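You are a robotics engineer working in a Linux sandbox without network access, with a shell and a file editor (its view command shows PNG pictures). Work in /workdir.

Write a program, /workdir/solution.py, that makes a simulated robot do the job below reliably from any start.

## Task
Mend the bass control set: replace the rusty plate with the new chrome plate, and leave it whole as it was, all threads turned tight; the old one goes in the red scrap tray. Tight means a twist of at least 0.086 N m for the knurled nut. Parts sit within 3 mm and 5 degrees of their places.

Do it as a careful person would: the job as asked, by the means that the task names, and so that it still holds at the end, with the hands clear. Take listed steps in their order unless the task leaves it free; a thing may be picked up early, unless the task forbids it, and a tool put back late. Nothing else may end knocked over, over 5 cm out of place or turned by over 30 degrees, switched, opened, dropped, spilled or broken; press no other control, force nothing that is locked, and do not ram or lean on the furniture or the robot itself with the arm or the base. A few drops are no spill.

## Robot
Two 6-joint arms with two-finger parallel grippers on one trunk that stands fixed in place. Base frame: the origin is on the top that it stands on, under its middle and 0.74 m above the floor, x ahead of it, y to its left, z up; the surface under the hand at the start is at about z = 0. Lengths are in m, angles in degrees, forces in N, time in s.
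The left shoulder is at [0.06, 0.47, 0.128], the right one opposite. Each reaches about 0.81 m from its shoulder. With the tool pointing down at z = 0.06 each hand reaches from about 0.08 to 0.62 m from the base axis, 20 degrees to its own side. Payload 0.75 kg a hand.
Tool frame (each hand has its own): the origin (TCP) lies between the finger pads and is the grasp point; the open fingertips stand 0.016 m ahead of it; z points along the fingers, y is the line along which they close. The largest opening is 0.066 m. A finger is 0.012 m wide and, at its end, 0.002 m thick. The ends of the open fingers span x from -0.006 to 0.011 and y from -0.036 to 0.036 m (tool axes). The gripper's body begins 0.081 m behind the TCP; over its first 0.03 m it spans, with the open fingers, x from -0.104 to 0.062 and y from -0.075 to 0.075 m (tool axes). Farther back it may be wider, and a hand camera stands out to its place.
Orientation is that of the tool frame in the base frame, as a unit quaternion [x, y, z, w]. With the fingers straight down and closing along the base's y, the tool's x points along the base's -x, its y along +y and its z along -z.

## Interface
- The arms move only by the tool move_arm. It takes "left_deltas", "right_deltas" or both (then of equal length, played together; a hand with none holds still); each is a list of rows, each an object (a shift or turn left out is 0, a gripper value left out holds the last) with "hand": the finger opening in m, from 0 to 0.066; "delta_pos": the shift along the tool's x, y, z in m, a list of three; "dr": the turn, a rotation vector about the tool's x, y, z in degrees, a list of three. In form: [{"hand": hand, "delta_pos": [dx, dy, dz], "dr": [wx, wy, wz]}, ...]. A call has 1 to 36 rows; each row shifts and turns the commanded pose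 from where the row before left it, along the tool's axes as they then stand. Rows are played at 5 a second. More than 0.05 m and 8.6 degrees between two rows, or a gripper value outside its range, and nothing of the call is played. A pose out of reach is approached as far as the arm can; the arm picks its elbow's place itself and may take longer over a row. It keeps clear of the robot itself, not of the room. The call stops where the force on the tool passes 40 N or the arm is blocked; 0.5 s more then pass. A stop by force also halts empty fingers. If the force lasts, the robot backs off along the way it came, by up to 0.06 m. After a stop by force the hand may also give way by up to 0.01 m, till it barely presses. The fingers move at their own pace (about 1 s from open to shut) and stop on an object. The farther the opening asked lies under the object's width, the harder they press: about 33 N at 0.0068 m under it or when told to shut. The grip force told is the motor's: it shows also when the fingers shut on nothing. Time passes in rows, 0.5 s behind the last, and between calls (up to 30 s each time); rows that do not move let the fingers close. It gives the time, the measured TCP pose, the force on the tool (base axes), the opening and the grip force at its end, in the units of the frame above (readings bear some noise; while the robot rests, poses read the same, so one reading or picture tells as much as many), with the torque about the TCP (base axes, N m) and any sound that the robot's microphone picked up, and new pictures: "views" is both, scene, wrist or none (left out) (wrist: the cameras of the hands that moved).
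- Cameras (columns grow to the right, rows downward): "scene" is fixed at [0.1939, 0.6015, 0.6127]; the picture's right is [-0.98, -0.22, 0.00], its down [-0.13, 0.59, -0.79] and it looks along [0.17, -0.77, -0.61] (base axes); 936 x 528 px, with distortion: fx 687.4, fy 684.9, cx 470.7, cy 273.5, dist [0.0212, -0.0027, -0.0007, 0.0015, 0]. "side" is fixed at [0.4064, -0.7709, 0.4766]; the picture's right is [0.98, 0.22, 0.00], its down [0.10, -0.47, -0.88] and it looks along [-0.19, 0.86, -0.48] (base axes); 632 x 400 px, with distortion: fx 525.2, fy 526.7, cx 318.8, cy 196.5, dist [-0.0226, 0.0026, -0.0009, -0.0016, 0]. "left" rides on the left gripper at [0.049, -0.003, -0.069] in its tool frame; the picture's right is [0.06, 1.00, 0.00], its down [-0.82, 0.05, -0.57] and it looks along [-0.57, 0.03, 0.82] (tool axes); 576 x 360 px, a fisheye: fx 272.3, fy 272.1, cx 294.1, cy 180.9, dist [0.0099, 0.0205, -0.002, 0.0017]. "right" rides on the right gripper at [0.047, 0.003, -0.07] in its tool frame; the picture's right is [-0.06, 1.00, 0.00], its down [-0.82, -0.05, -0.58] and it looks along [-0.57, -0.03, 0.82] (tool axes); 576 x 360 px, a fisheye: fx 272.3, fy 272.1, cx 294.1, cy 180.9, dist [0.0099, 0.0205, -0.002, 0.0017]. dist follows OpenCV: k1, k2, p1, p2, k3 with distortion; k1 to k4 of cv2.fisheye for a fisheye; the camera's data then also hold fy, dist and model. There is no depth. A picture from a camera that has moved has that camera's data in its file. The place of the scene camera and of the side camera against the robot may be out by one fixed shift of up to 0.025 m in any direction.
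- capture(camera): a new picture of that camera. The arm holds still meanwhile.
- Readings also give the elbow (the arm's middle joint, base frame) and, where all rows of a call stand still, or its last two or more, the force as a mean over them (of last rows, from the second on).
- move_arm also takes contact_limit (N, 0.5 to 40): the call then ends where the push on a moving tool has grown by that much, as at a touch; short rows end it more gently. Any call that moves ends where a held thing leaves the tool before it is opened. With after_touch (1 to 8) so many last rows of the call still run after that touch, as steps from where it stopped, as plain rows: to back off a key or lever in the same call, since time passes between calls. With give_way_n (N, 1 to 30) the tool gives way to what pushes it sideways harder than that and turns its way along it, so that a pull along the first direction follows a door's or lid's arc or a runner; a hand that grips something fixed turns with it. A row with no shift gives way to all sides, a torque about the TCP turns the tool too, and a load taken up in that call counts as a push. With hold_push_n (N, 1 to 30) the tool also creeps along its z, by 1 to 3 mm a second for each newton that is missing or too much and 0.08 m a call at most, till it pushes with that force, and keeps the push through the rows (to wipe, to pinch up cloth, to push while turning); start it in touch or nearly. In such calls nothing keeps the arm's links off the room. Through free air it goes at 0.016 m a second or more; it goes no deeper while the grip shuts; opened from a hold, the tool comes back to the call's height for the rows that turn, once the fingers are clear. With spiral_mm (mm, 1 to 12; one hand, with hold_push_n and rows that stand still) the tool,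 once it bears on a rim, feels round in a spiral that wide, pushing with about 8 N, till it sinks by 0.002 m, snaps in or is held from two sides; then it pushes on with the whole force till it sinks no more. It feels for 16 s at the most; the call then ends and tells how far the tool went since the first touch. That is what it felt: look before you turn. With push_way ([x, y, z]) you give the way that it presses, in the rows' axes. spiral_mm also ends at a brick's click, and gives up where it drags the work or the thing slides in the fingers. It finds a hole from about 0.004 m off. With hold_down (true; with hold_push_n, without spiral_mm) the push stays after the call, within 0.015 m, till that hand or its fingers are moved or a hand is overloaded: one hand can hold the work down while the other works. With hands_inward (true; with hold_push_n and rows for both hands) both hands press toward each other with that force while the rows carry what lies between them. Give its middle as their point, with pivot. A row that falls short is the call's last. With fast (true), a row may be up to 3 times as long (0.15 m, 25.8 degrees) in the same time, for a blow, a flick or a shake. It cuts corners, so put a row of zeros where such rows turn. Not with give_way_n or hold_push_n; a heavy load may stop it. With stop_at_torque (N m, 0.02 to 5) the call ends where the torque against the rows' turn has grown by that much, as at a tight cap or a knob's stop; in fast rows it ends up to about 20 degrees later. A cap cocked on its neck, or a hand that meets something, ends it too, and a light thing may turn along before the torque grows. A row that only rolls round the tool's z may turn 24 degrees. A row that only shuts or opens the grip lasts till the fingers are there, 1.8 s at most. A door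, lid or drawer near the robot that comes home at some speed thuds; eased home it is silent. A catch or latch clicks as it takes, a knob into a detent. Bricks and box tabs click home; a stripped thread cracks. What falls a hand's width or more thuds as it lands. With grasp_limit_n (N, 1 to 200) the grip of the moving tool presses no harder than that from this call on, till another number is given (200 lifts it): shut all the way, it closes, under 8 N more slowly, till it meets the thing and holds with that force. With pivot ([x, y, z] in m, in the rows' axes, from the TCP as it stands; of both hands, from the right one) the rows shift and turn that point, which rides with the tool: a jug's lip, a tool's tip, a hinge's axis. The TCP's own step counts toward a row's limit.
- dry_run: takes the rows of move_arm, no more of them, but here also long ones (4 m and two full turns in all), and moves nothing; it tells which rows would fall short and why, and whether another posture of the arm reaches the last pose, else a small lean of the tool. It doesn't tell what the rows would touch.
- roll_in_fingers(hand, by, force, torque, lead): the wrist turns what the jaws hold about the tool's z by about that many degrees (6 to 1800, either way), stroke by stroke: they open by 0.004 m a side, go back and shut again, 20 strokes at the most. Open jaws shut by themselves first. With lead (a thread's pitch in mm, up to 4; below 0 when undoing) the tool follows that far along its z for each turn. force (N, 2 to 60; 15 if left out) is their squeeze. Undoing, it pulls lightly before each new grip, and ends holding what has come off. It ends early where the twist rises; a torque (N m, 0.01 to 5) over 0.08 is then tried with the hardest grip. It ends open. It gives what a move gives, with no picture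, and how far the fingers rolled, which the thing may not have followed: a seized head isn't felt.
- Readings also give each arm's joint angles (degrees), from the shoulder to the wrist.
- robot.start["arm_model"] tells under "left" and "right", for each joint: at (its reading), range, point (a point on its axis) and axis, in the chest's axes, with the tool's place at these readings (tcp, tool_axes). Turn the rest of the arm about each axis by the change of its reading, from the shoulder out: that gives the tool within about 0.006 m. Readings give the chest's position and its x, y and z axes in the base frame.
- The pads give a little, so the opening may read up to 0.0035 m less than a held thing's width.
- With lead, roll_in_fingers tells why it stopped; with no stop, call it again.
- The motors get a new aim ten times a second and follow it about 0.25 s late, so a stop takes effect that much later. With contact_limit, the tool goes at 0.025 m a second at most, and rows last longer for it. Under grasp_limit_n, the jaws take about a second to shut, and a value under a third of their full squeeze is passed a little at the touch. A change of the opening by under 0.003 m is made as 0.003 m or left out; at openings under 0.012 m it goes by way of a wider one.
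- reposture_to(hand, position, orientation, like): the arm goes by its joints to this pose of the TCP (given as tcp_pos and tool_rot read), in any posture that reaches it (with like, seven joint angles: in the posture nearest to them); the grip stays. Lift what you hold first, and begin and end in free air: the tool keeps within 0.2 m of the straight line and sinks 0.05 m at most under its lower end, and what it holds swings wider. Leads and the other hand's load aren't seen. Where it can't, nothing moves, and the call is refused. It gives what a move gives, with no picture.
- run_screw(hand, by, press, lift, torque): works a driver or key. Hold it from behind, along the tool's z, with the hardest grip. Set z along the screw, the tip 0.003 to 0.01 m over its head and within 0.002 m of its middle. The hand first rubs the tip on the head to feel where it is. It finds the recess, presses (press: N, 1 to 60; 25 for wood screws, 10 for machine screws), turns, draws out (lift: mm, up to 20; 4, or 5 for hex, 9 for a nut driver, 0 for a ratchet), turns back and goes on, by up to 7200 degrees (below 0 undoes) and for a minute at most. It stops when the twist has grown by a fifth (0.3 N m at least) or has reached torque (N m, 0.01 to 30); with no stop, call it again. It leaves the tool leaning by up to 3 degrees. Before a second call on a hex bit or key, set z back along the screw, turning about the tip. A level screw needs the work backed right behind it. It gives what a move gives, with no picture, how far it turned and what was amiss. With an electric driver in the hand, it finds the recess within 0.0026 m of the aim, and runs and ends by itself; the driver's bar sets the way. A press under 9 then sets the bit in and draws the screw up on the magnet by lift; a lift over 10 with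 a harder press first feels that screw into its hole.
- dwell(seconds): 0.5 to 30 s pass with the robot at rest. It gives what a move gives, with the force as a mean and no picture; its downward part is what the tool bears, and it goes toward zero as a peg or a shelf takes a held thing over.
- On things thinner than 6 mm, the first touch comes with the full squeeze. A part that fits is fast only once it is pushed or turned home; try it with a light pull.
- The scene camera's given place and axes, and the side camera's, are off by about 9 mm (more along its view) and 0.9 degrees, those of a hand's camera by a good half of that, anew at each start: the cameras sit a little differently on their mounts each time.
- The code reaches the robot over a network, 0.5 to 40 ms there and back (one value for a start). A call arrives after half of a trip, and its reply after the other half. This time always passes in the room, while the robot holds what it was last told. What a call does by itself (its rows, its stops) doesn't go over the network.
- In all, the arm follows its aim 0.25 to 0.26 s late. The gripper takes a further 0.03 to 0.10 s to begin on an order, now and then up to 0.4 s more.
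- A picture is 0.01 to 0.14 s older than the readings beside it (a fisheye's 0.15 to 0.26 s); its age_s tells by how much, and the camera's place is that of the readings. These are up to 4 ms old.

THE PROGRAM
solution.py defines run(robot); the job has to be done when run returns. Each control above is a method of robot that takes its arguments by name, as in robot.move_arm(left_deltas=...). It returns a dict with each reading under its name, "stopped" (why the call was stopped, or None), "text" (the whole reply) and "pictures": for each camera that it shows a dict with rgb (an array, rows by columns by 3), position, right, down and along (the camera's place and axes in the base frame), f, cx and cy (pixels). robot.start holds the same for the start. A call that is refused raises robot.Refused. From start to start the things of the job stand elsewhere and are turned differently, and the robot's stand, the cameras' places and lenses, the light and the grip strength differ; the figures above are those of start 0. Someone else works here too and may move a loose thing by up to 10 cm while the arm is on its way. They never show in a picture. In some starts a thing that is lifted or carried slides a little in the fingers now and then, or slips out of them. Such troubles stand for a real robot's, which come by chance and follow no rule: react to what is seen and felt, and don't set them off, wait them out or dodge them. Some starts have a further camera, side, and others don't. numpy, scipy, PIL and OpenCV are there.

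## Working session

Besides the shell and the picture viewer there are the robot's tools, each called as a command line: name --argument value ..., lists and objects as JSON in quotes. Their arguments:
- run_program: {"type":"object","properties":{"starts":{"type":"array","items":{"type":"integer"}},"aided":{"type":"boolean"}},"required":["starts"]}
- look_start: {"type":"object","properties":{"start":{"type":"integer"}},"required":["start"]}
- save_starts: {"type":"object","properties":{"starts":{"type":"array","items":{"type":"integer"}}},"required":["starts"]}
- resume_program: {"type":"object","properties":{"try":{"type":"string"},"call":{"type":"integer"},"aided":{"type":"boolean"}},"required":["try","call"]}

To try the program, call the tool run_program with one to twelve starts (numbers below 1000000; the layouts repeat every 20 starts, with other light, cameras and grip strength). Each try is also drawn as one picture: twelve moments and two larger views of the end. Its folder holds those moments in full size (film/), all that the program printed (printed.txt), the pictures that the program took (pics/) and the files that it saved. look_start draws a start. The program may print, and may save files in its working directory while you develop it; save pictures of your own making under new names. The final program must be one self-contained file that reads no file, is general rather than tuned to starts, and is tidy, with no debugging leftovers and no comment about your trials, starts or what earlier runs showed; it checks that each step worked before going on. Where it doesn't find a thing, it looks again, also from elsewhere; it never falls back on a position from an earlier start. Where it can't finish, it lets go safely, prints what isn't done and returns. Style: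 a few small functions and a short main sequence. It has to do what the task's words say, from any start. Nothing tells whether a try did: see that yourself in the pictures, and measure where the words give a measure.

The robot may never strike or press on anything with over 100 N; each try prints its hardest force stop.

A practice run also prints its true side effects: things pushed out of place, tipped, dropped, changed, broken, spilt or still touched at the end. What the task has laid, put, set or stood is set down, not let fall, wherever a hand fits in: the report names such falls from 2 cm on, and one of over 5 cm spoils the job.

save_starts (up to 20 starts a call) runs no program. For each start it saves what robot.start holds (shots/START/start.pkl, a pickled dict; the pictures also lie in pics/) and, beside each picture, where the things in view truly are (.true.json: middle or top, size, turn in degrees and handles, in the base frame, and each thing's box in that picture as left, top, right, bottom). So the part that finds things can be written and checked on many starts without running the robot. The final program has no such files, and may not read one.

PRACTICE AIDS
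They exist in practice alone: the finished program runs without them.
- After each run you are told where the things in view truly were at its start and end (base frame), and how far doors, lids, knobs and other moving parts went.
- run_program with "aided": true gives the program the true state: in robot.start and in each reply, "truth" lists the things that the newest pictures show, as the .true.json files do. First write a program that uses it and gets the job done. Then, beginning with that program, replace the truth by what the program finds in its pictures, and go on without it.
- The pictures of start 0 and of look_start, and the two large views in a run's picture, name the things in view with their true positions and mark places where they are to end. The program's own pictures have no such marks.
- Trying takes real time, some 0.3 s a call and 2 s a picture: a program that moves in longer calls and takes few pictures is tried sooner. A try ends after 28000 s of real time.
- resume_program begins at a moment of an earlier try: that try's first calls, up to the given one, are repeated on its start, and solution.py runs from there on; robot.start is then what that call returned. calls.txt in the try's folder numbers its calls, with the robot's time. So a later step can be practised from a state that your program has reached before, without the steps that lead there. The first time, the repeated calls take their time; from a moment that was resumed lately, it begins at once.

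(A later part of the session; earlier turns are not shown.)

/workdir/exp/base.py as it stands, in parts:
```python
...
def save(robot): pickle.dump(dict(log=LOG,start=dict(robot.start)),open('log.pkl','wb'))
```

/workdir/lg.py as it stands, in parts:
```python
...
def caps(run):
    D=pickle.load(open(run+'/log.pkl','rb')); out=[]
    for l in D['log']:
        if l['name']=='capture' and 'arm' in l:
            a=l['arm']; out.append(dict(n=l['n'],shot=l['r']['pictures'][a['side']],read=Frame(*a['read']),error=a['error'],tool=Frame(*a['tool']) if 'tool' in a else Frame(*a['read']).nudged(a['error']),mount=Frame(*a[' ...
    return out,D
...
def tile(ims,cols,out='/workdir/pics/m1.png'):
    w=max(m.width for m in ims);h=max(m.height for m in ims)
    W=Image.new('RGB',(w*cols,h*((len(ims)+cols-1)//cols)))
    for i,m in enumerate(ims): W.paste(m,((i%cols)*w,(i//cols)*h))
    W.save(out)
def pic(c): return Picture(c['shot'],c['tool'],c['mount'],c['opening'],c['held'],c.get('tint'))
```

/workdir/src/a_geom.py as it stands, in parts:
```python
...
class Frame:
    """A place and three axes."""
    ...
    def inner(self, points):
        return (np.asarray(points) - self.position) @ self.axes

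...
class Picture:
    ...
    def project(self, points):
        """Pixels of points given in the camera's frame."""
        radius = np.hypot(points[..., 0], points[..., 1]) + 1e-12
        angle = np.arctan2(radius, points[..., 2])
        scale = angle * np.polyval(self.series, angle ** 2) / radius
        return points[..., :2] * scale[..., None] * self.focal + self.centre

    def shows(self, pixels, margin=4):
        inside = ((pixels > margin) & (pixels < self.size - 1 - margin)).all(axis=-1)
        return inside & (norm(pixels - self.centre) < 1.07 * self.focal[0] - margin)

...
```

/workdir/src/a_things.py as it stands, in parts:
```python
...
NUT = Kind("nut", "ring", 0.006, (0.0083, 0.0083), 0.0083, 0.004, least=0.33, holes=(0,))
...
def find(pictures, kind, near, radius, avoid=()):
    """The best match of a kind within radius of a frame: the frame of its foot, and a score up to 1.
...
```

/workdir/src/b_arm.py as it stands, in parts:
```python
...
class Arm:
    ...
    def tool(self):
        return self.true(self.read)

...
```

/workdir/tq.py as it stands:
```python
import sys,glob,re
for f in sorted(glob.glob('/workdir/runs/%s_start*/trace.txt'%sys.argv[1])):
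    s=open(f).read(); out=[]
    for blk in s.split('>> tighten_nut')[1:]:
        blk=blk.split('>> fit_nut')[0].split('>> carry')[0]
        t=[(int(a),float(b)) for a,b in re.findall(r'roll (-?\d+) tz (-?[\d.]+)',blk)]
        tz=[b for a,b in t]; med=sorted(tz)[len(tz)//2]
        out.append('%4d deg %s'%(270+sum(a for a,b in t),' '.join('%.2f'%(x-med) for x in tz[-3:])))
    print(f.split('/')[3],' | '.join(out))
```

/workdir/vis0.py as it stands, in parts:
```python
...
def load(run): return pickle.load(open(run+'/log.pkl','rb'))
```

run_program --starts '[100,110,122,109,115,118,103,104,105,106,107,108]'

```text
start 100: the program ran to its end; ended at 2191 s after 2307 calls; force stops 0; side effects: none; picture: runs/070_start100/film.png
truly, at the start (base frame, m): chrome plate middle [0.268, 0.137, 0.019], turned -23.0 degrees; knurled nut middle [0.366, 0.012, 0.039], turned -90.0 degrees; dome knob middle [0.366, 0.012, 0.053], turned -90.0 degrees; knurled nut middle [0.366, -0.04, 0.039], turned -90.0 degrees; dome knob middle [0.366, -0.04, 0.053], turned -90.0 degrees; knurled nut middle [0.366, -0.092, 0.039], turned -90.0 degrees; dome knob middle [0.366, -0.092, 0.053], turned -90.0 degrees; rusty plate middle [0.366, -0.04, 0.035], turned -90.0 degrees; red scrap tray top [0.318, -0.256, 0.004], turned -88.0 degrees; scrap tray middle [0.318, -0.256, 0.014], turned -88.0 degrees; plate rest middle [0.268, 0.137, 0.009], turned -113.0 degrees; keeper bar middle [0.351, -0.48, 0.018], turned -90.0 degrees; keeper bar middle [0.406, -0.48, 0.018], turned -90.0 degrees; ferrite bar middle [0.296, -0.48, 0.018], turned -90.0 degrees; ribbed board middle [0.351, -0.48, 0.007], turned -90.0 degrees; leaflet middle [0.608, 0.036, 0.133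], turned -94.0 degrees
truly, at the end (base frame, m): chrome plate middle [0.366, -0.04, 0.035], turned 90.0 degrees; knurled nut middle [0.366, 0.012, 0.039], turned 144.0 degrees; dome knob middle [0.366, 0.012, 0.053], turned -116.0 degrees; knurled nut middle [0.366, -0.04, 0.039], turned 99.0 degrees; dome knob middle [0.366, -0.04, 0.053], turned -65.0 degrees; knurled nut middle [0.366, -0.092, 0.039], turned 137.0 degrees; dome knob middle [0.366, -0.092, 0.053], turned -90.0 degrees; rusty plate middle [0.32, -0.251, 0.005], turned -179.0 degrees; red scrap tray top [0.319, -0.256, 0.004], turned -88.0 degrees; ferrite bar middle [0.296, -0.48, 0.018], turned -90.0 degrees; keeper bar middle [0.351, -0.48, 0.018], turned -90.0 degrees; scrap tray middle [0.319, -0.256, 0.014], turned -88.0 degrees; ribbed board middle [0.351, -0.48, 0.007], turned -90.0 degrees; keeper bar middle [0.406, -0.48, 0.018], turned -90.0 degrees; plate rest middle [0.268, 0.137, 0.009], turned -113.0 degrees; pickup base middle [0.291, -0.66, 0.023], turned -90.0 degrees
The chrome plate is fitted, its nuts are tight, the knobs are on and the rusty plate is in the tray.
calls 2307 real 1812

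start 110: the program ran to its end; ended at 2076 s after 2155 calls; force stops 0; side effects: none; picture: runs/070_start110/film.png
truly, at the start (base frame, m): chrome plate middle [0.345, 0.151, 0.019], turned -5.0 degrees; knurled nut middle [0.366, 0.012, 0.039], turned -90.0 degrees; dome knob middle [0.366, 0.012, 0.053], turned -90.0 degrees; knurled nut middle [0.366, -0.04, 0.039], turned -90.0 degrees; dome knob middle [0.366, -0.04, 0.053], turned -90.0 degrees; knurled nut middle [0.366, -0.092, 0.039], turned -90.0 degrees; dome knob middle [0.366, -0.092, 0.053], turned -90.0 degrees; rusty plate middle [0.366, -0.04, 0.035], turned -90.0 degrees; red scrap tray top [0.294, -0.248, 0.004], turned -100.0 degrees; plate rest middle [0.345, 0.151, 0.009], turned -95.0 degrees; scrap tray middle [0.294, -0.248, 0.014], turned -100.0 degrees; leaflet middle [0.609, 0.017, 0.133], turned -84.0 degrees; keeper bar middle [0.351, -0.48, 0.018], turned -90.0 degrees; keeper bar middle [0.406, -0.48, 0.018], turned -90.0 degrees; ferrite bar middle [0.296, -0.48, 0.018], turned -90.0 degrees; ribbed board middle [0.351, -0.48, 0.007], turned -90.0 degrees
truly, at the end (base frame, m): chrome plate middle [0.366, -0.039, 0.035], turned 90.0 degrees; knurled nut middle [0.366, 0.012, 0.039], turned 165.0 degrees; dome knob middle [0.366, 0.012, 0.053], turned -91.0 degrees; knurled nut middle [0.366, -0.04, 0.039], turned 111.0 degrees; dome knob middle [0.366, -0.04, 0.053], turned -89.0 degrees; knurled nut middle [0.366, -0.092, 0.039], turned 137.0 degrees; dome knob middle [0.366, -0.092, 0.053], turned -90.0 degrees; rusty plate middle [0.291, -0.242, 0.005], turned 173.0 degrees; red scrap tray top [0.295, -0.247, 0.004], turned -100.0 degrees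; ferrite bar middle [0.296, -0.48, 0.018], turned -90.0 degrees; keeper bar middle [0.351, -0.48, 0.018], turned -90.0 degrees; scrap tray middle [0.295, -0.247, 0.014], turned -100.0 degrees; ribbed board middle [0.351, -0.48, 0.007], turned -90.0 degrees; keeper bar middle [0.406, -0.48, 0.018], turned -90.0 degrees; plate rest middle [0.345, 0.151, 0.009], turned -95.0 degrees; pickup base middle [0.291, -0.66, 0.023], turned -90.0 degrees
The chrome plate is fitted, its nuts are tight, the knobs are on and the rusty plate is in the tray.
calls 2155 real 1756

start 122: the program ran to its end; ended at 2063 s after 2119 calls; force stops 0; side effects: none; picture: runs/070_start122/film.png
truly, at the start (base frame, m): chrome plate middle [0.242, 0.136, 0.019], turned -10.0 degrees; knurled nut middle [0.366, 0.112, 0.039], turned -90.0 degrees; dome knob middle [0.366, 0.112, 0.053], turned -90.0 degrees; knurled nut middle [0.366, 0.06, 0.039], turned -90.0 degrees; dome knob middle [0.366, 0.06, 0.053], turned -90.0 degrees; knurled nut middle [0.366, 0.008, 0.039], turned -90.0 degrees; dome knob middle [0.366, 0.008, 0.053], turned -90.0 degrees; rusty plate middle [0.366, 0.06, 0.035], turned -90.0 degrees; red scrap tray top [0.34, -0.152, 0.004], turned -96.0 degrees; plate rest middle [0.242, 0.136, 0.009], turned -100.0 degrees; scrap tray middle [0.34, -0.152, 0.014], turned -96.0 degrees; leaflet middle [0.588, 0.034, 0.133], turned -89.0 degrees; ferrite bar middle [0.296, -0.38, 0.018], turned -90.0 degrees; keeper bar middle [0.351, -0.38, 0.018], turned -90.0 degrees; ribbed board middle [0.351, -0.38, 0.007], turned -90.0 degrees; keeper bar middle [0.406, -0.38, 0.018], turned -90.0 degrees
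truly, at the end (base frame, m): chrome plate middle [0.366, 0.061, 0.035], turned -91.0 degrees; knurled nut middle [0.366, 0.112, 0.039], turned 81.0 degrees; dome knob middle [0.366, 0.112, 0.053], turned -90.0 degrees; knurled nut middle [0.366, 0.06, 0.039], turned 118.0 degrees; dome knob middle [0.366, 0.06, 0.053], turned -91.0 degrees; knurled nut middle [0.366, 0.008, 0.039], turned 156.0 degrees; dome knob middle [0.366, 0.008, 0.053], turned -90.0 degrees; rusty plate middle [0.339, -0.153, 0.005], turned -7.0 degrees; red scrap tray top [0.341, -0.154, 0.004], turned -96.0 degrees; ferrite bar middle [0.296, -0.38, 0.018], turned -90.0 degrees; keeper bar middle [0.351, -0.38, 0.018], turned -90.0 degrees; ribbed board middle [0.351, -0.38, 0.007], turned -90.0 degrees; keeper bar middle [0.406, -0.38, 0.018], turned -90.0 degrees; pickup base middle [0.291, -0.56, 0.023], turned -90.0 degrees; pickup shell middle [0.411, -0.56, 0.011], turned -90.0 degrees; plate rest middle [0.242, 0.137, 0.009], turned -100.0 degrees
The chrome plate is fitted, its nuts are tight, the knobs are on and the rusty plate is in the tray.
calls 2119 real 1734

start 109: the program ran to its end; ended at 2152 s after 2204 calls; force stops 0; side effects: none; picture: runs/070_start109/film.png
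truly, at the start (base frame, m): chrome plate middle [0.267, 0.197, 0.019], turned 3.0 degrees; knurled nut middle [0.366, 0.112, 0.039], turned -90.0 degrees; dome knob middle [0.366, 0.112, 0.053], turned -90.0 degrees; knurled nut middle [0.366, 0.06, 0.039], turned -90.0 degrees; dome knob middle [0.366, 0.06, 0.053], turned -90.0 degrees; knurled nut middle [0.366, 0.008, 0.039], turned -90.0 degrees; dome knob middle [0.366, 0.008, 0.053], turned -90.0 degrees; rusty plate middle [0.366, 0.06, 0.035], turned -90.0 degrees; red scrap tray top [0.255, -0.15, 0.004], turned -95.0 degrees; scrap tray middle [0.255, -0.15, 0.014], turned -95.0 degrees; plate rest middle [0.267, 0.197, 0.009], turned -87.0 degrees; leaflet middle [0.623, 0.011, 0.133], turned -84.0 degrees; keeper bar middle [0.351, -0.38, 0.018], turned -90.0 degrees; ferrite bar middle [0.296, -0.38, 0.018], turned -90.0 degrees; keeper bar middle [0.406, -0.38, 0.018], turned -90.0 degrees; ribbed board middle [0.351, -0.38, 0.007], turned -90.0 degrees
truly, at the end (base frame, m): chrome plate middle [0.366, 0.061, 0.035], turned -89.0 degrees; knurled nut middle [0.366, 0.112, 0.039], turned -153.0 degrees; dome knob middle [0.366, 0.112, 0.053], turned -91.0 degrees; knurled nut middle [0.366, 0.06, 0.039], turned 166.0 degrees; dome knob middle [0.366, 0.06, 0.053], turned -91.0 degrees; knurled nut middle [0.366, 0.008, 0.039], turned -66.0 degrees; dome knob middle [0.366, 0.008, 0.053], turned -90.0 degrees; rusty plate middle [0.255, -0.143, 0.005], turned 175.0 degrees; red scrap tray top [0.255, -0.15, 0.004], turned -95.0 degrees; ferrite bar middle [0.296, -0.38, 0.018], turned -90.0 degrees; keeper bar middle [0.351, -0.38, 0.018], turned -90.0 degrees; ribbed board middle [0.351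, -0.38, 0.007], turned -90.0 degrees; keeper bar middle [0.406, -0.38, 0.018], turned -90.0 degrees; pickup base middle [0.291, -0.56, 0.023], turned -90.0 degrees; plate rest middle [0.267, 0.198, 0.009], turned -87.0 degrees; pickup shell middle [0.411, -0.56, 0.011], turned -90.0 degrees
The chrome plate is fitted, its nuts are tight, the knobs are on and the rusty plate is in the tray.
calls 2204 real 1759

start 115: the program ran to its end; ended at 2186 s after 2281 calls; force stops 0; side effects: none; picture: runs/070_start115/film.png
truly, at the start (base frame, m): chrome plate middle [0.31, 0.283, 0.019], turned -35.0 degrees; knurled nut middle [0.366, 0.112, 0.039], turned -90.0 degrees; dome knob middle [0.366, 0.112, 0.053], turned -90.0 degrees; knurled nut middle [0.366, 0.06, 0.039], turned -90.0 degrees; dome knob middle [0.366, 0.06, 0.053], turned -90.0 degrees; knurled nut middle [0.366, 0.008, 0.039], turned -90.0 degrees; dome knob middle [0.366, 0.008, 0.053], turned -90.0 degrees; rusty plate middle [0.366, 0.06, 0.035], turned -90.0 degrees; red scrap tray top [0.34, -0.166, 0.004], turned -90.0 degrees; plate rest middle [0.31, 0.283, 0.009], turned -125.0 degrees; scrap tray middle [0.34, -0.166, 0.014], turned -90.0 degrees; leaflet middle [0.602, 0.089, 0.133], turned -89.0 degrees; keeper bar middle [0.351, -0.38, 0.018], turned -90.0 degrees; ferrite bar middle [0.296, -0.38, 0.018], turned -90.0 degrees; keeper bar middle [0.406, -0.38, 0.018], turned -90.0 degrees; ribbed board middle [0.351, -0.38, 0.007], turned -90.0 degrees
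truly, at the end (base frame, m): chrome plate middle [0.366, 0.061, 0.035], turned -90.0 degrees; knurled nut middle [0.366, 0.112, 0.039], turned -16.0 degrees; dome knob middle [0.366, 0.112, 0.053], turned -92.0 degrees; knurled nut middle [0.366, 0.06, 0.039], turned 157.0 degrees; dome knob middle [0.366, 0.06, 0.053], turned -91.0 degrees; knurled nut middle [0.366, 0.008, 0.039], turned 154.0 degrees; dome knob middle [0.366, 0.008, 0.053], turned -91.0 degrees; rusty plate middle [0.34, -0.163, 0.005], turned 0.0 degrees; red scrap tray top [0.341, -0.165, 0.004], turned -90.0 degrees; ferrite bar middle [0.296, -0.38, 0.018], turned -90.0 degrees; keeper bar middle [0.351, -0.38, 0.018], turned -90.0 degrees; ribbed board middle [0.351, -0.38, 0.007], turned -90.0 degrees; plate rest middle [0.31, 0.282, 0.009], turned -125.0 degrees; keeper bar middle [0.406, -0.38, 0.018], turned -90.0 degrees; pickup base middle [0.291, -0.56, 0.023], turned -90.0 degrees; pickup shell middle [0.411, -0.56, 0.011], turned -90.0 degrees
415 nut is not between fingers; 2113 knob does not stand under ha; The chrome plate is fitted, its nuts are tight, the knobs are on and the rusty plate is in the tray.
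calls 2281 real 1784

start 118: the program ran to its end; ended at 2001 s after 2125 calls; force stops 0; side effects: none; picture: runs/070_start118/film.png
truly, at the start (base frame, m): chrome plate middle [0.378, 0.251, 0.019], turned 19.0 degrees; knurled nut middle [0.366, 0.112, 0.039], turned -90.0 degrees; dome knob middle [0.366, 0.112, 0.053], turned -90.0 degrees; knurled nut middle [0.366, 0.06, 0.039], turned -90.0 degrees; dome knob middle [0.366, 0.06, 0.053], turned -90.0 degrees; knurled nut middle [0.366, 0.008, 0.039], turned -90.0 degrees; dome knob middle [0.366, 0.008, 0.053], turned -90.0 degrees; rusty plate middle [0.366, 0.06, 0.035], turned -90.0 degrees; red scrap tray top [0.299, -0.156, 0.004], turned -62.0 degrees; scrap tray middle [0.299, -0.156, 0.014], turned -62.0 degrees; plate rest middle [0.378, 0.251, 0.009], turned -71.0 degrees; leaflet middle [0.601, 0.04, 0.133], turned -88.0 degrees; keeper bar middle [0.351, -0.38, 0.018], turned -90.0 degrees; ferrite bar middle [0.296, -0.38, 0.018], turned -90.0 degrees; keeper bar middle [0.406, -0.38, 0.018], turned -90.0 degrees; ribbed board middle [0.351, -0.38, 0.007], turned -90.0 degrees
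truly, at the end (base frame, m): chrome plate middle [0.366, 0.061, 0.035], turned -90.0 degrees; knurled nut middle [0.366, 0.112, 0.039], turned 162.0 degrees; dome knob middle [0.366, 0.112, 0.053], turned -90.0 degrees; knurled nut middle [0.366, 0.06, 0.039], turned 167.0 degrees; dome knob middle [0.366, 0.06, 0.053], turned -90.0 degrees; knurled nut middle [0.366, 0.008, 0.039], turned 134.0 degrees; dome knob middle [0.366, 0.008, 0.053], turned -89.0 degrees; rusty plate middle [0.3, -0.153, 0.005], turned 26.0 degrees; red scrap tray top [0.301, -0.158, 0.004], turned -62.0 degrees; ferrite bar middle [0.296, -0.38, 0.018], turned -90.0 degrees; keeper bar middle [0.351, -0.38, 0.018], turned -90.0 degrees; ribbed board middle [0.351, -0.38, 0.007], turned -90.0 degrees; keeper bar middle [0.406, -0.38, 0.018], turned -90.0 degrees; pickup base middle [0.291, -0.56, 0.023], turned -90.0 degrees; plate rest middle [0.378, 0.252, 0.009], turned -71.0 degrees; scrap tray middle [0.301, -0.158, 0.014], turned -62.0 degrees
The chrome plate is fitted, its nuts are tight, the knobs are on and the rusty plate is in the tray.
calls 2125 real 1721

start 103: the program ran to its end; ended at 2048 s after 2153 calls; force stops 0; side effects: none; picture: runs/070_start103/film.png
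truly, at the start (base frame, m): chrome plate middle [0.34, 0.235, 0.019], turned -22.0 degrees; knurled nut middle [0.316, 0.062, 0.039], turned -90.0 degrees; dome knob middle [0.316, 0.062, 0.053], turned -90.0 degrees; knurled nut middle [0.316, 0.01, 0.039], turned -90.0 degrees; dome knob middle [0.316, 0.01, 0.053], turned -90.0 degrees; knurled nut middle [0.316, -0.042, 0.039], turned -90.0 degrees; dome knob middle [0.316, -0.042, 0.053], turned -90.0 degrees; rusty plate middle [0.316, 0.01, 0.035], turned -90.0 degrees; red scrap tray top [0.362, -0.218, 0.004], turned -111.0 degrees; plate rest middle [0.34, 0.235, 0.009], turned -112.0 degrees; leaflet middle [0.562, 0.09, 0.133], turned -93.0 degrees; scrap tray middle [0.362, -0.218, 0.014], turned -111.0 degrees; ferrite bar middle [0.246, -0.43, 0.018], turned -90.0 degrees; keeper bar middle [0.301, -0.43, 0.018], turned -90.0 degrees; keeper bar middle [0.356, -0.43, 0.018], turned -90.0 degrees; ribbed board middle [0.301, -0.43, 0.007], turned -90.0 degrees
truly, at the end (base frame, m): chrome plate middle [0.316, 0.011, 0.035], turned -90.0 degrees; knurled nut middle [0.316, 0.062, 0.039], turned 161.0 degrees; dome knob middle [0.316, 0.062, 0.053], turned -91.0 degrees; knurled nut middle [0.316, 0.01, 0.039], turned 159.0 degrees; dome knob middle [0.316, 0.01, 0.053], turned -92.0 degrees; knurled nut middle [0.316, -0.042, 0.039], turned 135.0 degrees; dome knob middle [0.316, -0.042, 0.053], turned -90.0 degrees; rusty plate middle [0.364, -0.218, 0.005], turned 158.0 degrees; red scrap tray top [0.362, -0.219, 0.004], turned -111.0 degrees; ferrite bar middle [0.246, -0.43, 0.018], turned -90.0 degrees; keeper bar middle [0.301, -0.43, 0.018], turned -90.0 degrees; ribbed board middle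 [0.301, -0.43, 0.007], turned -90.0 degrees; keeper bar middle [0.356, -0.43, 0.018], turned -90.0 degrees; plate rest middle [0.34, 0.235, 0.009], turned -112.0 degrees; scrap tray middle [0.362, -0.219, 0.014], turned -111.0 degrees; pickup base middle [0.241, -0.61, 0.023], turned -90.0 degrees
The chrome plate is fitted, its nuts are tight, the knobs are on and the rusty plate is in the tray.
calls 2153 real 1747

start 104: the program ran to its end; ended at 2121 s after 2307 calls; force stops 0; side effects: none; picture: runs/070_start104/film.png
truly, at the start (base frame, m): chrome plate middle [0.296, 0.291, 0.019], turned -29.0 degrees; knurled nut middle [0.266, 0.112, 0.039], turned -90.0 degrees; dome knob middle [0.266, 0.112, 0.053], turned -90.0 degrees; knurled nut middle [0.266, 0.06, 0.039], turned -90.0 degrees; dome knob middle [0.266, 0.06, 0.053], turned -90.0 degrees; knurled nut middle [0.266, 0.008, 0.039], turned -90.0 degrees; dome knob middle [0.266, 0.008, 0.053], turned -90.0 degrees; rusty plate middle [0.266, 0.06, 0.035], turned -90.0 degrees; red scrap tray top [0.298, -0.105, 0.004], turned 82.0 degrees; scrap tray middle [0.298, -0.105, 0.014], turned 82.0 degrees; plate rest middle [0.296, 0.291, 0.009], turned -119.0 degrees; leaflet middle [0.549, 0.128, 0.133], turned -90.0 degrees; keeper bar middle [0.306, -0.38, 0.018], turned -90.0 degrees; keeper bar middle [0.251, -0.38, 0.018], turned -90.0 degrees; ribbed board middle [0.251, -0.38, 0.007], turned -90.0 degrees; ferrite bar middle [0.196, -0.38, 0.018], turned -90.0 degrees
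truly, at the end (base frame, m): chrome plate middle [0.266, 0.061, 0.035], turned -90.0 degrees; knurled nut middle [0.266, 0.112, 0.039], turned 151.0 degrees; dome knob middle [0.266, 0.112, 0.053], turned -90.0 degrees; knurled nut middle [0.266, 0.06, 0.039], turned 156.0 degrees; dome knob middle [0.266, 0.06, 0.053], turned -90.0 degrees; knurled nut middle [0.266, 0.008, 0.039], turned 116.0 degrees; dome knob middle [0.266, 0.008, 0.053], turned -90.0 degrees; rusty plate middle [0.297, -0.101, 0.005], turned 175.0 degrees; red scrap tray top [0.299, -0.106, 0.004], turned 82.0 degrees; keeper bar middle [0.251, -0.38, 0.018], turned -90.0 degrees; ferrite bar middle [0.196, -0.38, 0.018], turned -90.0 degrees; keeper bar middle [0.306, -0.38, 0.018], turned -90.0 degrees; ribbed board middle [0.251, -0.38, 0.007], turned -90.0 degrees; plate rest middle [0.296, 0.291, 0.009], turned -119.0 degrees; pickup base middle [0.191, -0.56, 0.023], turned -90.0 degrees; pickup shell middle [0.311, -0.56, 0.011], turned -90.0 degrees
The chrome plate is fitted, its nuts are tight, the knobs are on and the rusty plate is in the tray.
calls 2307 real 1811

start 105: the program ran to its end; ended at 2410 s after 2454 calls; force stops 0; side effects: none; picture: runs/070_start105/film.png
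truly, at the start (base frame, m): chrome plate middle [0.319, 0.135, 0.019], turned -33.0 degrees; knurled nut middle [0.266, 0.012, 0.039], turned -90.0 degrees; dome knob middle [0.266, 0.012, 0.053], turned -90.0 degrees; knurled nut middle [0.266, -0.04, 0.039], turned -90.0 degrees; dome knob middle [0.266, -0.04, 0.053], turned -90.0 degrees; knurled nut middle [0.266, -0.092, 0.039], turned -90.0 degrees; dome knob middle [0.266, -0.092, 0.053], turned -90.0 degrees; rusty plate middle [0.266, -0.04, 0.035], turned -90.0 degrees; red scrap tray top [0.227, -0.277, 0.004], turned -87.0 degrees; plate rest middle [0.319, 0.135, 0.009], turned -123.0 degrees; leaflet middle [0.529, -0.047, 0.133], turned -86.0 degrees; scrap tray middle [0.227, -0.277, 0.014], turned -87.0 degrees; keeper bar middle [0.306, -0.48, 0.018], turned -90.0 degrees; keeper bar middle [0.251, -0.48, 0.018], turned -90.0 degrees; ribbed board middle [0.251, -0.48, 0.007], turned -90.0 degrees; ferrite bar middle [0.196, -0.48, 0.018], turned -90.0 degrees
truly, at the end (base frame, m): chrome plate middle [0.266, -0.039, 0.035], turned -90.0 degrees; knurled nut middle [0.266, 0.012, 0.039], turned 147.0 degrees; dome knob middle [0.266, 0.012, 0.053], turned -91.0 degrees; knurled nut middle [0.266, -0.04, 0.039], turned 140.0 degrees; dome knob middle [0.266, -0.04, 0.053], turned -90.0 degrees; knurled nut middle [0.266, -0.092, 0.039], turned 145.0 degrees; dome knob middle [0.266, -0.092, 0.053], turned -124.0 degrees; rusty plate middle [0.226, -0.276, 0.005], turned -177.0 degrees; red scrap tray top [0.227, -0.276, 0.004], turned -87.0 degrees; keeper bar middle [0.251, -0.48, 0.018], turned -90.0 degrees; ferrite bar middle [0.196, -0.48, 0.018], turned -90.0 degrees; scrap tray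 middle [0.227, -0.276, 0.014], turned -87.0 degrees; keeper bar middle [0.306, -0.48, 0.018], turned -90.0 degrees; ribbed board middle [0.251, -0.48, 0.007], turned -90.0 degrees; plate rest middle [0.318, 0.135, 0.009], turned -123.0 degrees; pickup base middle [0.191, -0.66, 0.023], turned -90.0 degrees
1044 nut does not stand under han; 1128 nut was not found; 1209 nut was not found; 1290 nut was not found; The chrome plate is fitted, its nuts are tight, the knobs are on and the rusty plate is in the tray.
calls 2454 real 1918

start 106: the program ran to its end; ended at 2159 s after 2236 calls; force stops 0; side effects: none; picture: runs/070_start106/film.png
truly, at the start (base frame, m): chrome plate middle [0.331, 0.147, 0.019], turned -19.0 degrees; knurled nut middle [0.316, 0.012, 0.039], turned -90.0 degrees; dome knob middle [0.316, 0.012, 0.053], turned -90.0 degrees; knurled nut middle [0.316, -0.04, 0.039], turned -90.0 degrees; dome knob middle [0.316, -0.04, 0.053], turned -90.0 degrees; knurled nut middle [0.316, -0.092, 0.039], turned -90.0 degrees; dome knob middle [0.316, -0.092, 0.053], turned -90.0 degrees; rusty plate middle [0.316, -0.04, 0.035], turned -90.0 degrees; red scrap tray top [0.292, -0.256, 0.004], turned -88.0 degrees; scrap tray middle [0.292, -0.256, 0.014], turned -88.0 degrees; plate rest middle [0.331, 0.147, 0.009], turned -109.0 degrees; leaflet middle [0.598, -0.103, 0.133], turned -91.0 degrees; keeper bar middle [0.356, -0.48, 0.018], turned -90.0 degrees; keeper bar middle [0.301, -0.48, 0.018], turned -90.0 degrees; ribbed board middle [0.301, -0.48, 0.007], turned -90.0 degrees; ferrite bar middle [0.246, -0.48, 0.018], turned -90.0 degrees
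truly, at the end (base frame, m): chrome plate middle [0.316, -0.04, 0.035], turned -90.0 degrees; knurled nut middle [0.316, 0.012, 0.039], turned 51.0 degrees; dome knob middle [0.316, 0.012, 0.053], turned -90.0 degrees; knurled nut middle [0.316, -0.04, 0.039], turned 136.0 degrees; dome knob middle [0.316, -0.04, 0.053], turned -89.0 degrees; knurled nut middle [0.316, -0.092, 0.039], turned 141.0 degrees; dome knob middle [0.316, -0.092, 0.053], turned -87.0 degrees; rusty plate middle [0.293, -0.253, 0.005], turned -177.0 degrees; red scrap tray top [0.293, -0.255, 0.004], turned -88.0 degrees; ferrite bar middle [0.246, -0.48, 0.018], turned -90.0 degrees; keeper bar middle [0.301, -0.48, 0.018], turned -90.0 degrees; ribbed board middle [0.301, -0.48, 0.007], turned -90.0 degrees; scrap tray middle [0.293, -0.255, 0.014], turned -88.0 degrees; keeper bar middle [0.356, -0.48, 0.018], turned -90.0 degrees; plate rest middle [0.331, 0.147, 0.009], turned -109.0 degrees; pickup base middle [0.241, -0.66, 0.023], turned -90.0 degrees
The chrome plate is fitted, its nuts are tight, the knobs are on and the rusty plate is in the tray.
calls 2236 real 1785

start 107: the program ran to its end; ended at 2056 s after 2187 calls; force stops 0; side effects: none; picture: runs/070_start107/film.png
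truly, at the start (base frame, m): chrome plate middle [0.223, 0.254, 0.019], turned 7.0 degrees; knurled nut middle [0.266, 0.112, 0.039], turned -90.0 degrees; dome knob middle [0.266, 0.112, 0.053], turned -90.0 degrees; knurled nut middle [0.266, 0.06, 0.039], turned -90.0 degrees; dome knob middle [0.266, 0.06, 0.053], turned -90.0 degrees; knurled nut middle [0.266, 0.008, 0.039], turned -90.0 degrees; dome knob middle [0.266, 0.008, 0.053], turned -90.0 degrees; rusty plate middle [0.266, 0.06, 0.035], turned -90.0 degrees; red scrap tray top [0.156, -0.04, 0.004], turned -166.0 degrees; leaflet middle [0.522, -0.044, 0.133], turned -97.0 degrees; scrap tray middle [0.156, -0.04, 0.014], turned -166.0 degrees; plate rest middle [0.223, 0.254, 0.009], turned -83.0 degrees; keeper bar middle [0.306, -0.38, 0.018], turned -90.0 degrees; keeper bar middle [0.251, -0.38, 0.018], turned -90.0 degrees; ribbed board middle [0.251, -0.38, 0.007], turned -90.0 degrees; ferrite bar middle [0.196, -0.38, 0.018], turned -90.0 degrees
truly, at the end (base frame, m): chrome plate middle [0.266, 0.06, 0.035], turned -91.0 degrees; knurled nut middle [0.266, 0.112, 0.039], turned 160.0 degrees; dome knob middle [0.266, 0.112, 0.053], turned -90.0 degrees; knurled nut middle [0.266, 0.06, 0.039], turned 136.0 degrees; dome knob middle [0.266, 0.06, 0.053], turned -89.0 degrees; knurled nut middle [0.266, 0.008, 0.039], turned 154.0 degrees; dome knob middle [0.266, 0.008, 0.053], turned -90.0 degrees; rusty plate middle [0.156, -0.037, 0.005], turned -76.0 degrees; red scrap tray top [0.152, -0.039, 0.004], turned -166.0 degrees; keeper bar middle [0.251, -0.38, 0.018], turned -90.0 degrees; ferrite bar middle [0.196, -0.38, 0.018], turned -90.0 degrees; keeper bar middle [0.306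, -0.38, 0.018], turned -90.0 degrees; ribbed board middle [0.251, -0.38, 0.007], turned -90.0 degrees; plate rest middle [0.222, 0.254, 0.009], turned -83.0 degrees; pickup base middle [0.191, -0.56, 0.023], turned -90.0 degrees; pickup shell middle [0.311, -0.56, 0.011], turned -90.0 degrees
The chrome plate is fitted, its nuts are tight, the knobs are on and the rusty plate is in the tray.
calls 2187 real 1736

start 108: the program ran to its end; ended at 2002 s after 2105 calls; force stops 0; side effects: none; picture: runs/070_start108/film.png
truly, at the start (base frame, m): chrome plate middle [0.245, 0.131, 0.019], turned 15.0 degrees; knurled nut middle [0.366, 0.112, 0.039], turned -90.0 degrees; dome knob middle [0.366, 0.112, 0.053], turned -90.0 degrees; knurled nut middle [0.366, 0.06, 0.039], turned -90.0 degrees; dome knob middle [0.366, 0.06, 0.053], turned -90.0 degrees; knurled nut middle [0.366, 0.008, 0.039], turned -90.0 degrees; dome knob middle [0.366, 0.008, 0.053], turned -90.0 degrees; rusty plate middle [0.366, 0.06, 0.035], turned -90.0 degrees; red scrap tray top [0.282, -0.167, 0.004], turned -58.0 degrees; scrap tray middle [0.282, -0.167, 0.014], turned -58.0 degrees; plate rest middle [0.245, 0.131, 0.009], turned -75.0 degrees; leaflet middle [0.631, 0.032, 0.133], turned -86.0 degrees; keeper bar middle [0.351, -0.38, 0.018], turned -90.0 degrees; ferrite bar middle [0.296, -0.38, 0.018], turned -90.0 degrees; keeper bar middle [0.406, -0.38, 0.018], turned -90.0 degrees; ribbed board middle [0.351, -0.38, 0.007], turned -90.0 degrees
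truly, at the end (base frame, m): chrome plate middle [0.366, 0.061, 0.035], turned -90.0 degrees; knurled nut middle [0.366, 0.112, 0.039], turned 170.0 degrees; dome knob middle [0.366, 0.112, 0.053], turned -90.0 degrees; knurled nut middle [0.366, 0.06, 0.039], turned 148.0 degrees; dome knob middle [0.366, 0.06, 0.053], turned -91.0 degrees; knurled nut middle [0.366, 0.008, 0.039], turned 155.0 degrees; dome knob middle [0.366, 0.008, 0.053], turned -90.0 degrees; rusty plate middle [0.285, -0.165, 0.005], turned 34.0 degrees; red scrap tray top [0.284, -0.168, 0.004], turned -59.0 degrees; ferrite bar middle [0.296, -0.38, 0.018], turned -90.0 degrees; keeper bar middle [0.351, -0.38, 0.018], turned -90.0 degrees; ribbed board middle [0.351, -0.38, 0.007], turned -90.0 degrees; keeper bar middle [0.406, -0.38, 0.018], turned -90.0 degrees; pickup base middle [0.291, -0.56, 0.023], turned -90.0 degrees; scrap tray middle [0.284, -0.168, 0.014], turned -59.0 degrees; pickup shell middle [0.411, -0.56, 0.011], turned -90.0 degrees
The chrome plate is fitted, its nuts are tight, the knobs are on and the rusty plate is in the tray.
calls 2105 real 1701
```

```bash
cd /workdir && cp -r src old/src_070 && python3 tq.py 070; awk '$1>=1000 && $1<=1420' runs/070_start105/trace.txt | grep -v "roll " | cut -c1-200 | head -120
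```

```text
070_start100 2210 deg 0.08 0.12 0.23 | 2240 deg 0.09 0.18 0.20 | 2200 deg 0.09 0.14 0.24
070_start103 2200 deg 0.05 0.17 0.21 | 2200 deg 0.08 0.19 0.23 | 2210 deg 0.07 0.19 0.26
070_start104 2210 deg 0.06 0.21 0.29 | 2200 deg 0.06 0.12 0.27 | 2240 deg 0.11 0.19 0.26
070_start105 2210 deg 0.10 0.21 0.27 | 2210 deg 0.09 0.24 0.29 | 2200 deg 0.11 0.16 0.20
070_start106 2220 deg 0.13 0.21 0.25 | 2210 deg 0.12 0.18 0.34 | 2200 deg 0.04 0.12 0.23
070_start107 2200 deg 0.10 0.14 0.26 | 2220 deg 0.07 0.18 0.21 | 2200 deg 0.05 0.16 0.24
070_start108 2200 deg 0.09 0.20 0.19 | 2220 deg 0.16 0.15 0.23 | 2210 deg 0.13 0.20 0.27
070_start109 2480 deg 0.11 0.22 0.35 | 2200 deg 0.08 0.14 0.20 | 2420 deg 0.07 0.16 0.25
070_start110 2190 deg 0.06 0.15 0.23 | 2230 deg 0.12 0.14 0.23 | 2200 deg 0.10 0.16 0.21
070_start115 2250 deg 0.09 0.14 0.30 | 2210 deg 0.12 0.21 0.31 | 2210 deg 0.09 0.19 0.27
070_start118 2210 deg 0.09 0.16 0.31 | 2200 deg 0.09 0.13 0.23 | 2210 deg 0.11 0.19 0.31
070_start122 2190 deg 0.10 0.21 0.23 | 2250 deg 0.14 0.19 0.16 | 2210 deg 0.12 0.17 0.26
1007     glide True miss [-0.2  0.6  0.   0.9  0.2  0.4] l tip [267.7 -42.2  59.8] F [-3.  9. -5.] w 46.0
1008     >> approach
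1012       fit_base [29 32 26] d [ 0.   0.1  0.1 -0.  -0.  -0.1]
1012       correct l [-0.2 -1.8  1.7 -2.6  4.8  0.1 -2.6]
1013     fit_outline [268.3 -44.7  33.7] [ -2.3  -0.3 179.9] d [-0.7 -0.4 -0.3  0.2 -1.5 -0.2] q 0.91
1013 >> fit_nut nut7.7
1013   >> carry nut7.7
1013     >> pick_up nut7.7
1014       >> hover
1020         find nut r30 [270.5 101.    0. ] [0.  0.  0.2] d [0.8 0. ] s 0.90
1023       >> hover
1027         find nut r30 [270.5 101.    0. ] [0.  0.  0.2] d [0. 0.] s 0.89
1042       glide True miss [-0.5  0.  -0.5 -0.4 -0.1  0. ] l tip [270.  100.9  34.5] F [ 0. -0.  4.] w 34.0
1044       find nut r8 [270.5  93.    0. ] [0.  0.  0.2] d [ 0. -8.] s -0.50
1044       fit_outline [270.5  93.    0. ] [0.  0.  0.2] d [0. 0. 0. 0. 0. 0.] q 0.00
1044       !! pick_up Trouble('the nut does not stand under the hand')
1044 >> back_off
1061   glide True miss [-1.1  1.5  0.7  1.   0.7 -0.2] l tip [269.  103.2  54.6] F [-0.  0. -6.] w 46.0
1062 >> fit_nut nut7.7
1062   >> carry nut7.7
1062     >> pick_up nut7.7
1063       >> hover
1068         find nut r30 [270.5 130.6   0. ] [0.  0.  0.2] d [ 0.  29.6] s -0.48
1068         >> search
1083           find nut r140 [215.3 165.    0. ] [0.  0.  0.2] d [-55.2  64. ] s 0.25
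1098           find nut r300 [ 185.7 -103.     0. ] [0.  0.  0.2] d [ -84.8 -204. ] s 0.16
1113           find nut r300 [216.1 156.2   0. ] [0.  0.  0.2] d [-54.4  55.2] s 0.29
1128           find nut r450 [207.3 178.6   0. ] [0.  0.  0.2] d [-63.2  77.6] s 0.31
1128           !! search Trouble('the nut was not found')
1128 >> back_off
1143   glide True miss [-1.7  1.  -0.4  0.5  0.7  0.1] l tip [264.5 303.8 190.5] F [-1.  1. -6.] w 46.0
1143 >> fit_nut nut7.7
1143   >> carry nut7.7
1143     >> pick_up nut7.7
1144       >> hover
1149         find nut r30 [270.5 130.6   0. ] [0.  0.  0.2] d [ 0.  29.6] s -0.49
1149         >> search
1164           find nut r140 [215.3 165.8   0. ] [0.  0.  0.2] d [-55.2  64.8] s 0.27
1179           find nut r300 [ 185.7 -103.8    0. ] [0.  0.  0.2] d [ -84.8 -204.8] s 0.32
1194           find nut r300 [216.9 156.2   0. ] [0.  0.  0.2] d [-53.6  55.2] s 0.32
1209           find nut r450 [207.3 178.6   0. ] [0.  0.  0.2] d [-63.2  77.6] s 0.29
1209           !! search Trouble('the nut was not found')
1209 >> back_off
1224   glide True miss [-1.   0.2  0.3  0.6  0.6  0.3] l tip [267.  303.  192.1] F [-1.  1. -6.] w 46.0
1224 >> fit_nut nut7.7
1224   >> carry nut7.7
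1224     >> pick_up nut7.7
1225       >> hover
1230         find nut r30 [256.9  74.6   0. ] [0.  0.  0.2] d [-13.6 -26.4] s -0.49
1230         >> search
1245           find nut r140 [215.3 165.8   0. ] [0.  0.  0.2] d [-55.2  64.8] s 0.30
1260           find nut r300 [ 297.7 -188.6    0. ] [0.  0.  0.2] d [  27.2 -289.6] s 0.15
1275           find nut r300 [216.1 156.2   0. ] [0.  0.  0.2] d [-54.4  55.2] s 0.30
1290           find nut r450 [207.3 178.6   0. ] [0.  0.  0.2] d [-63.2  77.6] s 0.32
1290           !! search Trouble('the nut was not found')
1290 >> back_off
1304   glide True miss [-1.   0.8 -0.9  0.5  0.7  0.2] l tip [266.2 302.6 190.5] F [-0. -0. -6.] w 46.0
1304 >> fit_nut nut7.7
1304   >> carry nut7.7
1304     >> pick_up nut7.7
1305       >> hover
1310         find nut r30 [273.7 129.    0. ] [0.  0.  0.2] d [ 3.2 28. ] s -0.46
1310         >> search
1325           find nut r140 [215.3 165.    0. ] [0.  0.  0.2] d [-55.2  64. ] s 0.52
1330         find nut r30 [220.9 156.2   0. ] [0.  0.  0.2] d [ 5.6 -8.8] s 0.85
1335         find nut r30 [221.7 156.2   0. ] [0.  0.  0.2] d [0.8 0. ] s 0.89
1338       >> hover
1342         find nut r30 [220.9 156.2   0. ] [0.  0.  0.2] d [-0.8  0. ] s 0.92
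1357       glide True miss [ 0.4  0.4 -0.5 -0.3 -0.1 -0.1] l tip [221.3 156.5  34.5] F [ 2. -2.  4.] w 34.0
1359       find nut r8 [220.1 155.4   0. ] [0.  0.  0.2] d [-0.8 -0.8] s 0.93
1359       fit_outline [220.1 155.3   0. ] [ 0.  -0.   0.2] d [ 0.  -0.1  0.   0.  -0.   0. ] q 0.60
1369       glide True miss [ 0.  -0.4 -0.1 -0.2 -0.1  0.4] l tip [220.1 154.8   4.9] F [2. 0. 3.] w 34.0
1372       glide False miss [ 0.  -0.3  8.5 -0.4 -0.2  0.4] l tip [220.1 154.9   1.5] F [ 2. -3.  8.] w 33.6
1372       touch 1.5
1383       glide True miss [ 0.3 -0.7  0.8 -0.3 -0.2 -0.1] l tip [220.4 154.5   2. ] F [ 1. -1.  4.] w 34.0
1388       grasp True l tip [220.4 154.5   1.2] F [ 1. -4.  1.] w 14.6
1395       glide True miss [-0.9  2.2  0.1  1.2  0.4 -0.1] l tip [219.4 157.1  11.3] F [-2.  1. -6.] w 14.6
1397       fit_outline [ 4.2 -0.  17.2] [-0. -0. -0.] d [ 0.9 -0.  -0.  -0.  -0.  -0. ] q 0.68
1397     >> start_nut nut7.7
1397       >> approach
1402         fit_base [44 20 31] d [-1.2 -1.   2.3  0.2 -0.1  0.9]
1402         correct l [-1.4 -2.9  2.5 -2.4  4.7  0.  -3.6]
1416       glide True miss [ 1.3 -0.1  0.1 -0.8 -0.2 -0. ] l tip [270.6   8.5  60.3] F [ 1. -1.  4.] w 14.6
```

```bash
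cd /workdir && cat lg.py | head -40; python3 - <<'E'
import pickle, numpy as np
from PIL import Image
D=pickle.load(open('runs/070_start105/log.pkl','rb'))
ims=[]
for l in D['log']:
    if l['name']=='capture' and (1069<=l['n']<=1083 or 1311<=l['n']<=1325):
        ims.append((l['n'],l['r']['pictures'][l['k']['camera']]['rgb']))
print([n for n,_ in ims])
rows=[np.hstack([im for _,im in ims[i:i+2]]) for i in (0,2,4,6)]
Image.fromarray(np.vstack(rows)).save('pics/s105.png')
E
```

```text
import sys,glob,pickle,numpy as np
from PIL import Image, ImageDraw
for f in sorted(glob.glob('/workdir/src/*.py')): exec(open(f).read())
np.set_printoptions(precision=2,suppress=True,linewidth=200)
def caps(run):
    D=pickle.load(open(run+'/log.pkl','rb')); out=[]
    for l in D['log']:
        if l['name']=='capture' and 'arm' in l:
            a=l['arm']; out.append(dict(n=l['n'],shot=l['r']['pictures'][a['side']],read=Frame(*a['read']),error=a['error'],tool=Frame(*a['tool']) if 'tool' in a else Frame(*a['read']).nudged(a['error']),mount=Frame(*a['mount']),opening=a['opening'],side=a['side'],held=a.get('held',(0,0)),tint=a.get('tint')))
    return out,D
def overlay(shot,pts,met=None,s=3,crop=None):
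    im=Image.fromarray(shot['rgb']).resize((576*s,360*s),Image.BICUBIC); d=ImageDraw.Draw(im)
    for i,p in enumerate(pts):
        x,y=(p+0.5)*s; d.ellipse([x-1.5,y-1.5,x+1.5,y+1.5],fill=(0,255,0) if met is None or met[i] else (255,0,255))
    return im.crop([c*s for c in crop]) if crop else im
def tile(ims,cols,out='/workdir/pics/m1.png'):
    w=max(m.width for m in ims);h=max(m.height for m in ims)
    W=Image.new('RGB',(w*cols,h*((len(ims)+cols-1)//cols)))
    for i,m in enumerate(ims): W.paste(m,((i%cols)*w,(i//cols)*h))
    W.save(out)
def pic(c): return Picture(c['shot'],c['tool'],c['mount'],c['opening'],c['held'],c.get('tint'))
[1073, 1076, 1079, 1082, 1315, 1318, 1321, 1324]
```

View /workdir/pics/s105.png

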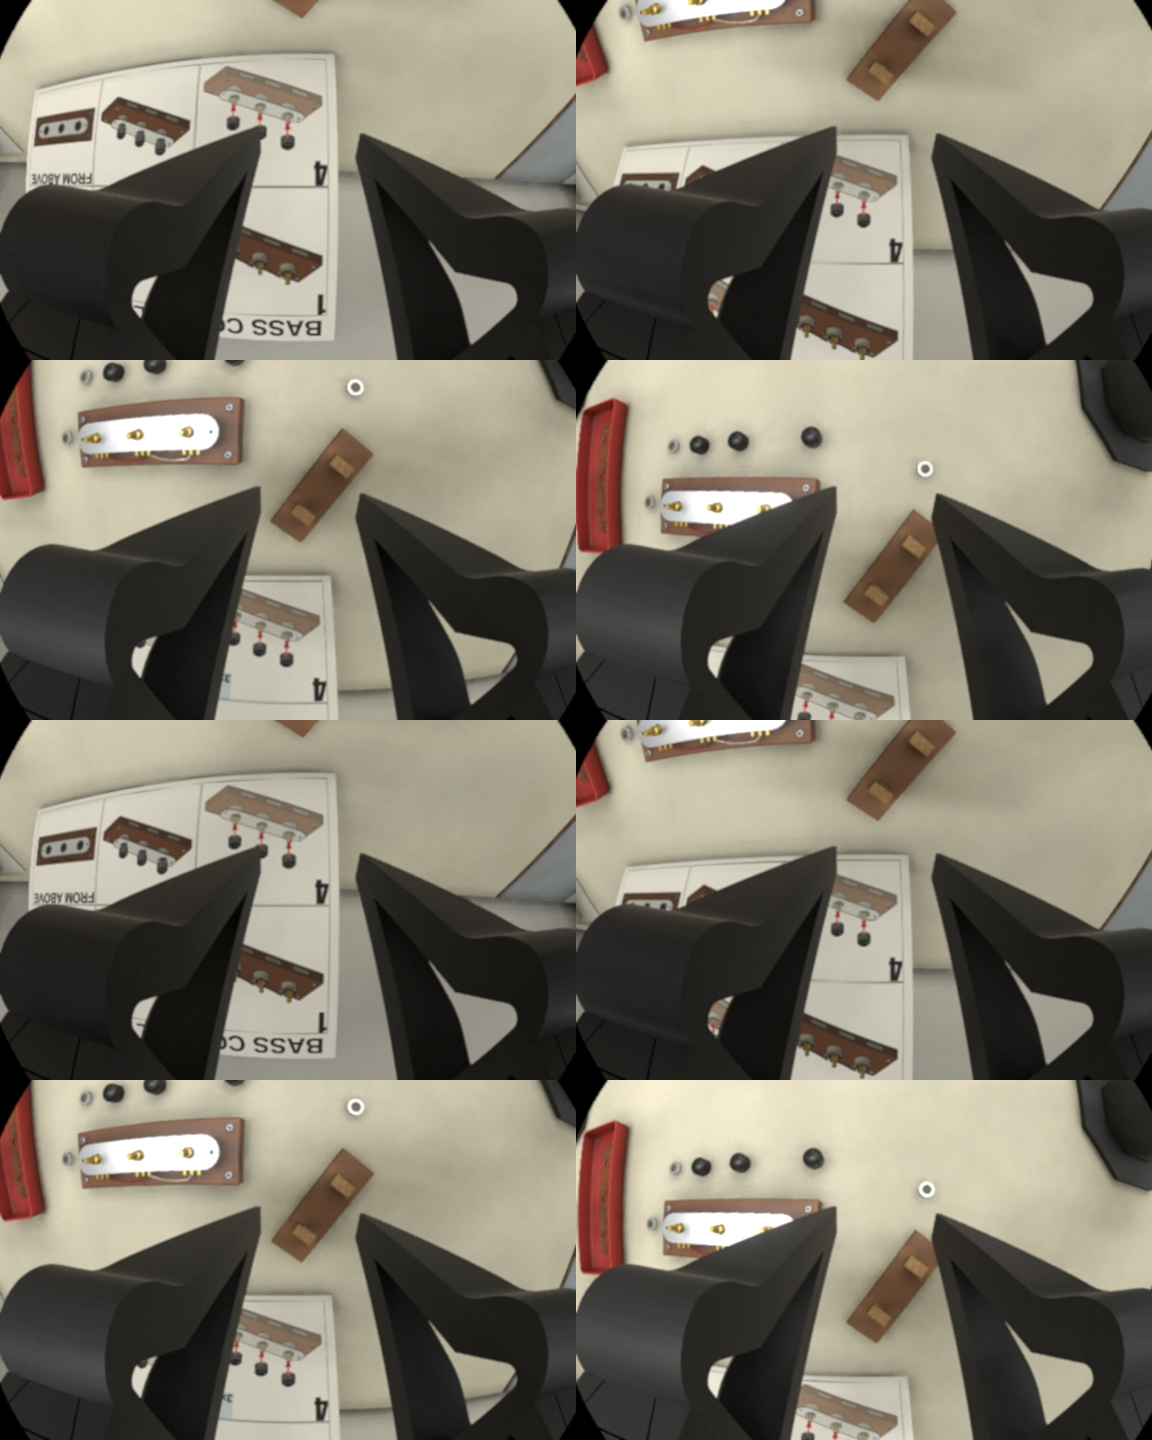

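```bash
cd /workdir && cat > t_105.py <<'E'
exec(open('lg.py').read())
C,D=caps('runs/070_start105')
ims=[]
for c in C:
    if c['n'] in (1079,1082,1321,1324,1330,1335,1097,1112,1127):
        p=pic(c); cam=p.tool@p.mount
        px=p.project(cam.inner(np.array([[.2205,.156,.006]])))[0].round().astype(int)
        if not p.shows(px[None],20)[0]: continue
        sl=np.s_[px[1]-20:px[1]+20,px[0]-20:px[0]+20]
        row=[c['shot']['rgb'][sl]]+[np.uint8(np.dstack([255*np.clip(l[sl],0,1)]*3)) for l in ((p.blue+1.5)/2.7,p.ring,p.grey/1.5)]
        ims.append(Image.fromarray(np.vstack(row)).resize((160,640),Image.NEAREST))
        print(c['n'],find([p],NUT,Frame([.2205,.156,0],np.eye(3)),.03)[1])
tile(ims,9)
E
python3 t_105.py; cat t_search.py | head -50
```

```text
1079 0.3314188
1082 0.25555503
1097 0.08098007
1112 0.07890365
1127 0.29729182
1321 0.30696875
1324 0.5097702
1330 0.8578875
1335 0.9204875
exec(open('/workdir/lg.py').read())
ims=[]
for run,a,b,p in [('035_start22',1885,1926,(0.218,0.031)),('035_start26',1940,1984,(0.233,0.075))]:
    C,D=caps('runs/'+run)
    cs=[c for c in C if a<=c['n']<=b]
    st=[v for k,v in D['states'].items() if k<=a][-1]; base=Frame(*st['bench']['base'][1:]); print(base.position)
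    for c in cs:
        P=pic(c)
        f,s=find([P],KNOB,Frame([*p,0],np.eye(3)),0.025); print(run,c['n'],(f.position*1000).round(),round(float(s),2))
        if s>0.2:
            u=P.project((P.tool@P.mount).inner(f.position+[0,0,0.01])).astype(int); box=(u[0]-30,u[1]-30,u[0]+30,u[1]+30)
            ims+=[Image.fromarray(c['shot']['rgb']).crop(box).resize((180,180),Image.BICUBIC),Image.fromarray(np.uint8(255*P.black)).crop(box).resize((180,180))]
tile(ims,8)
```

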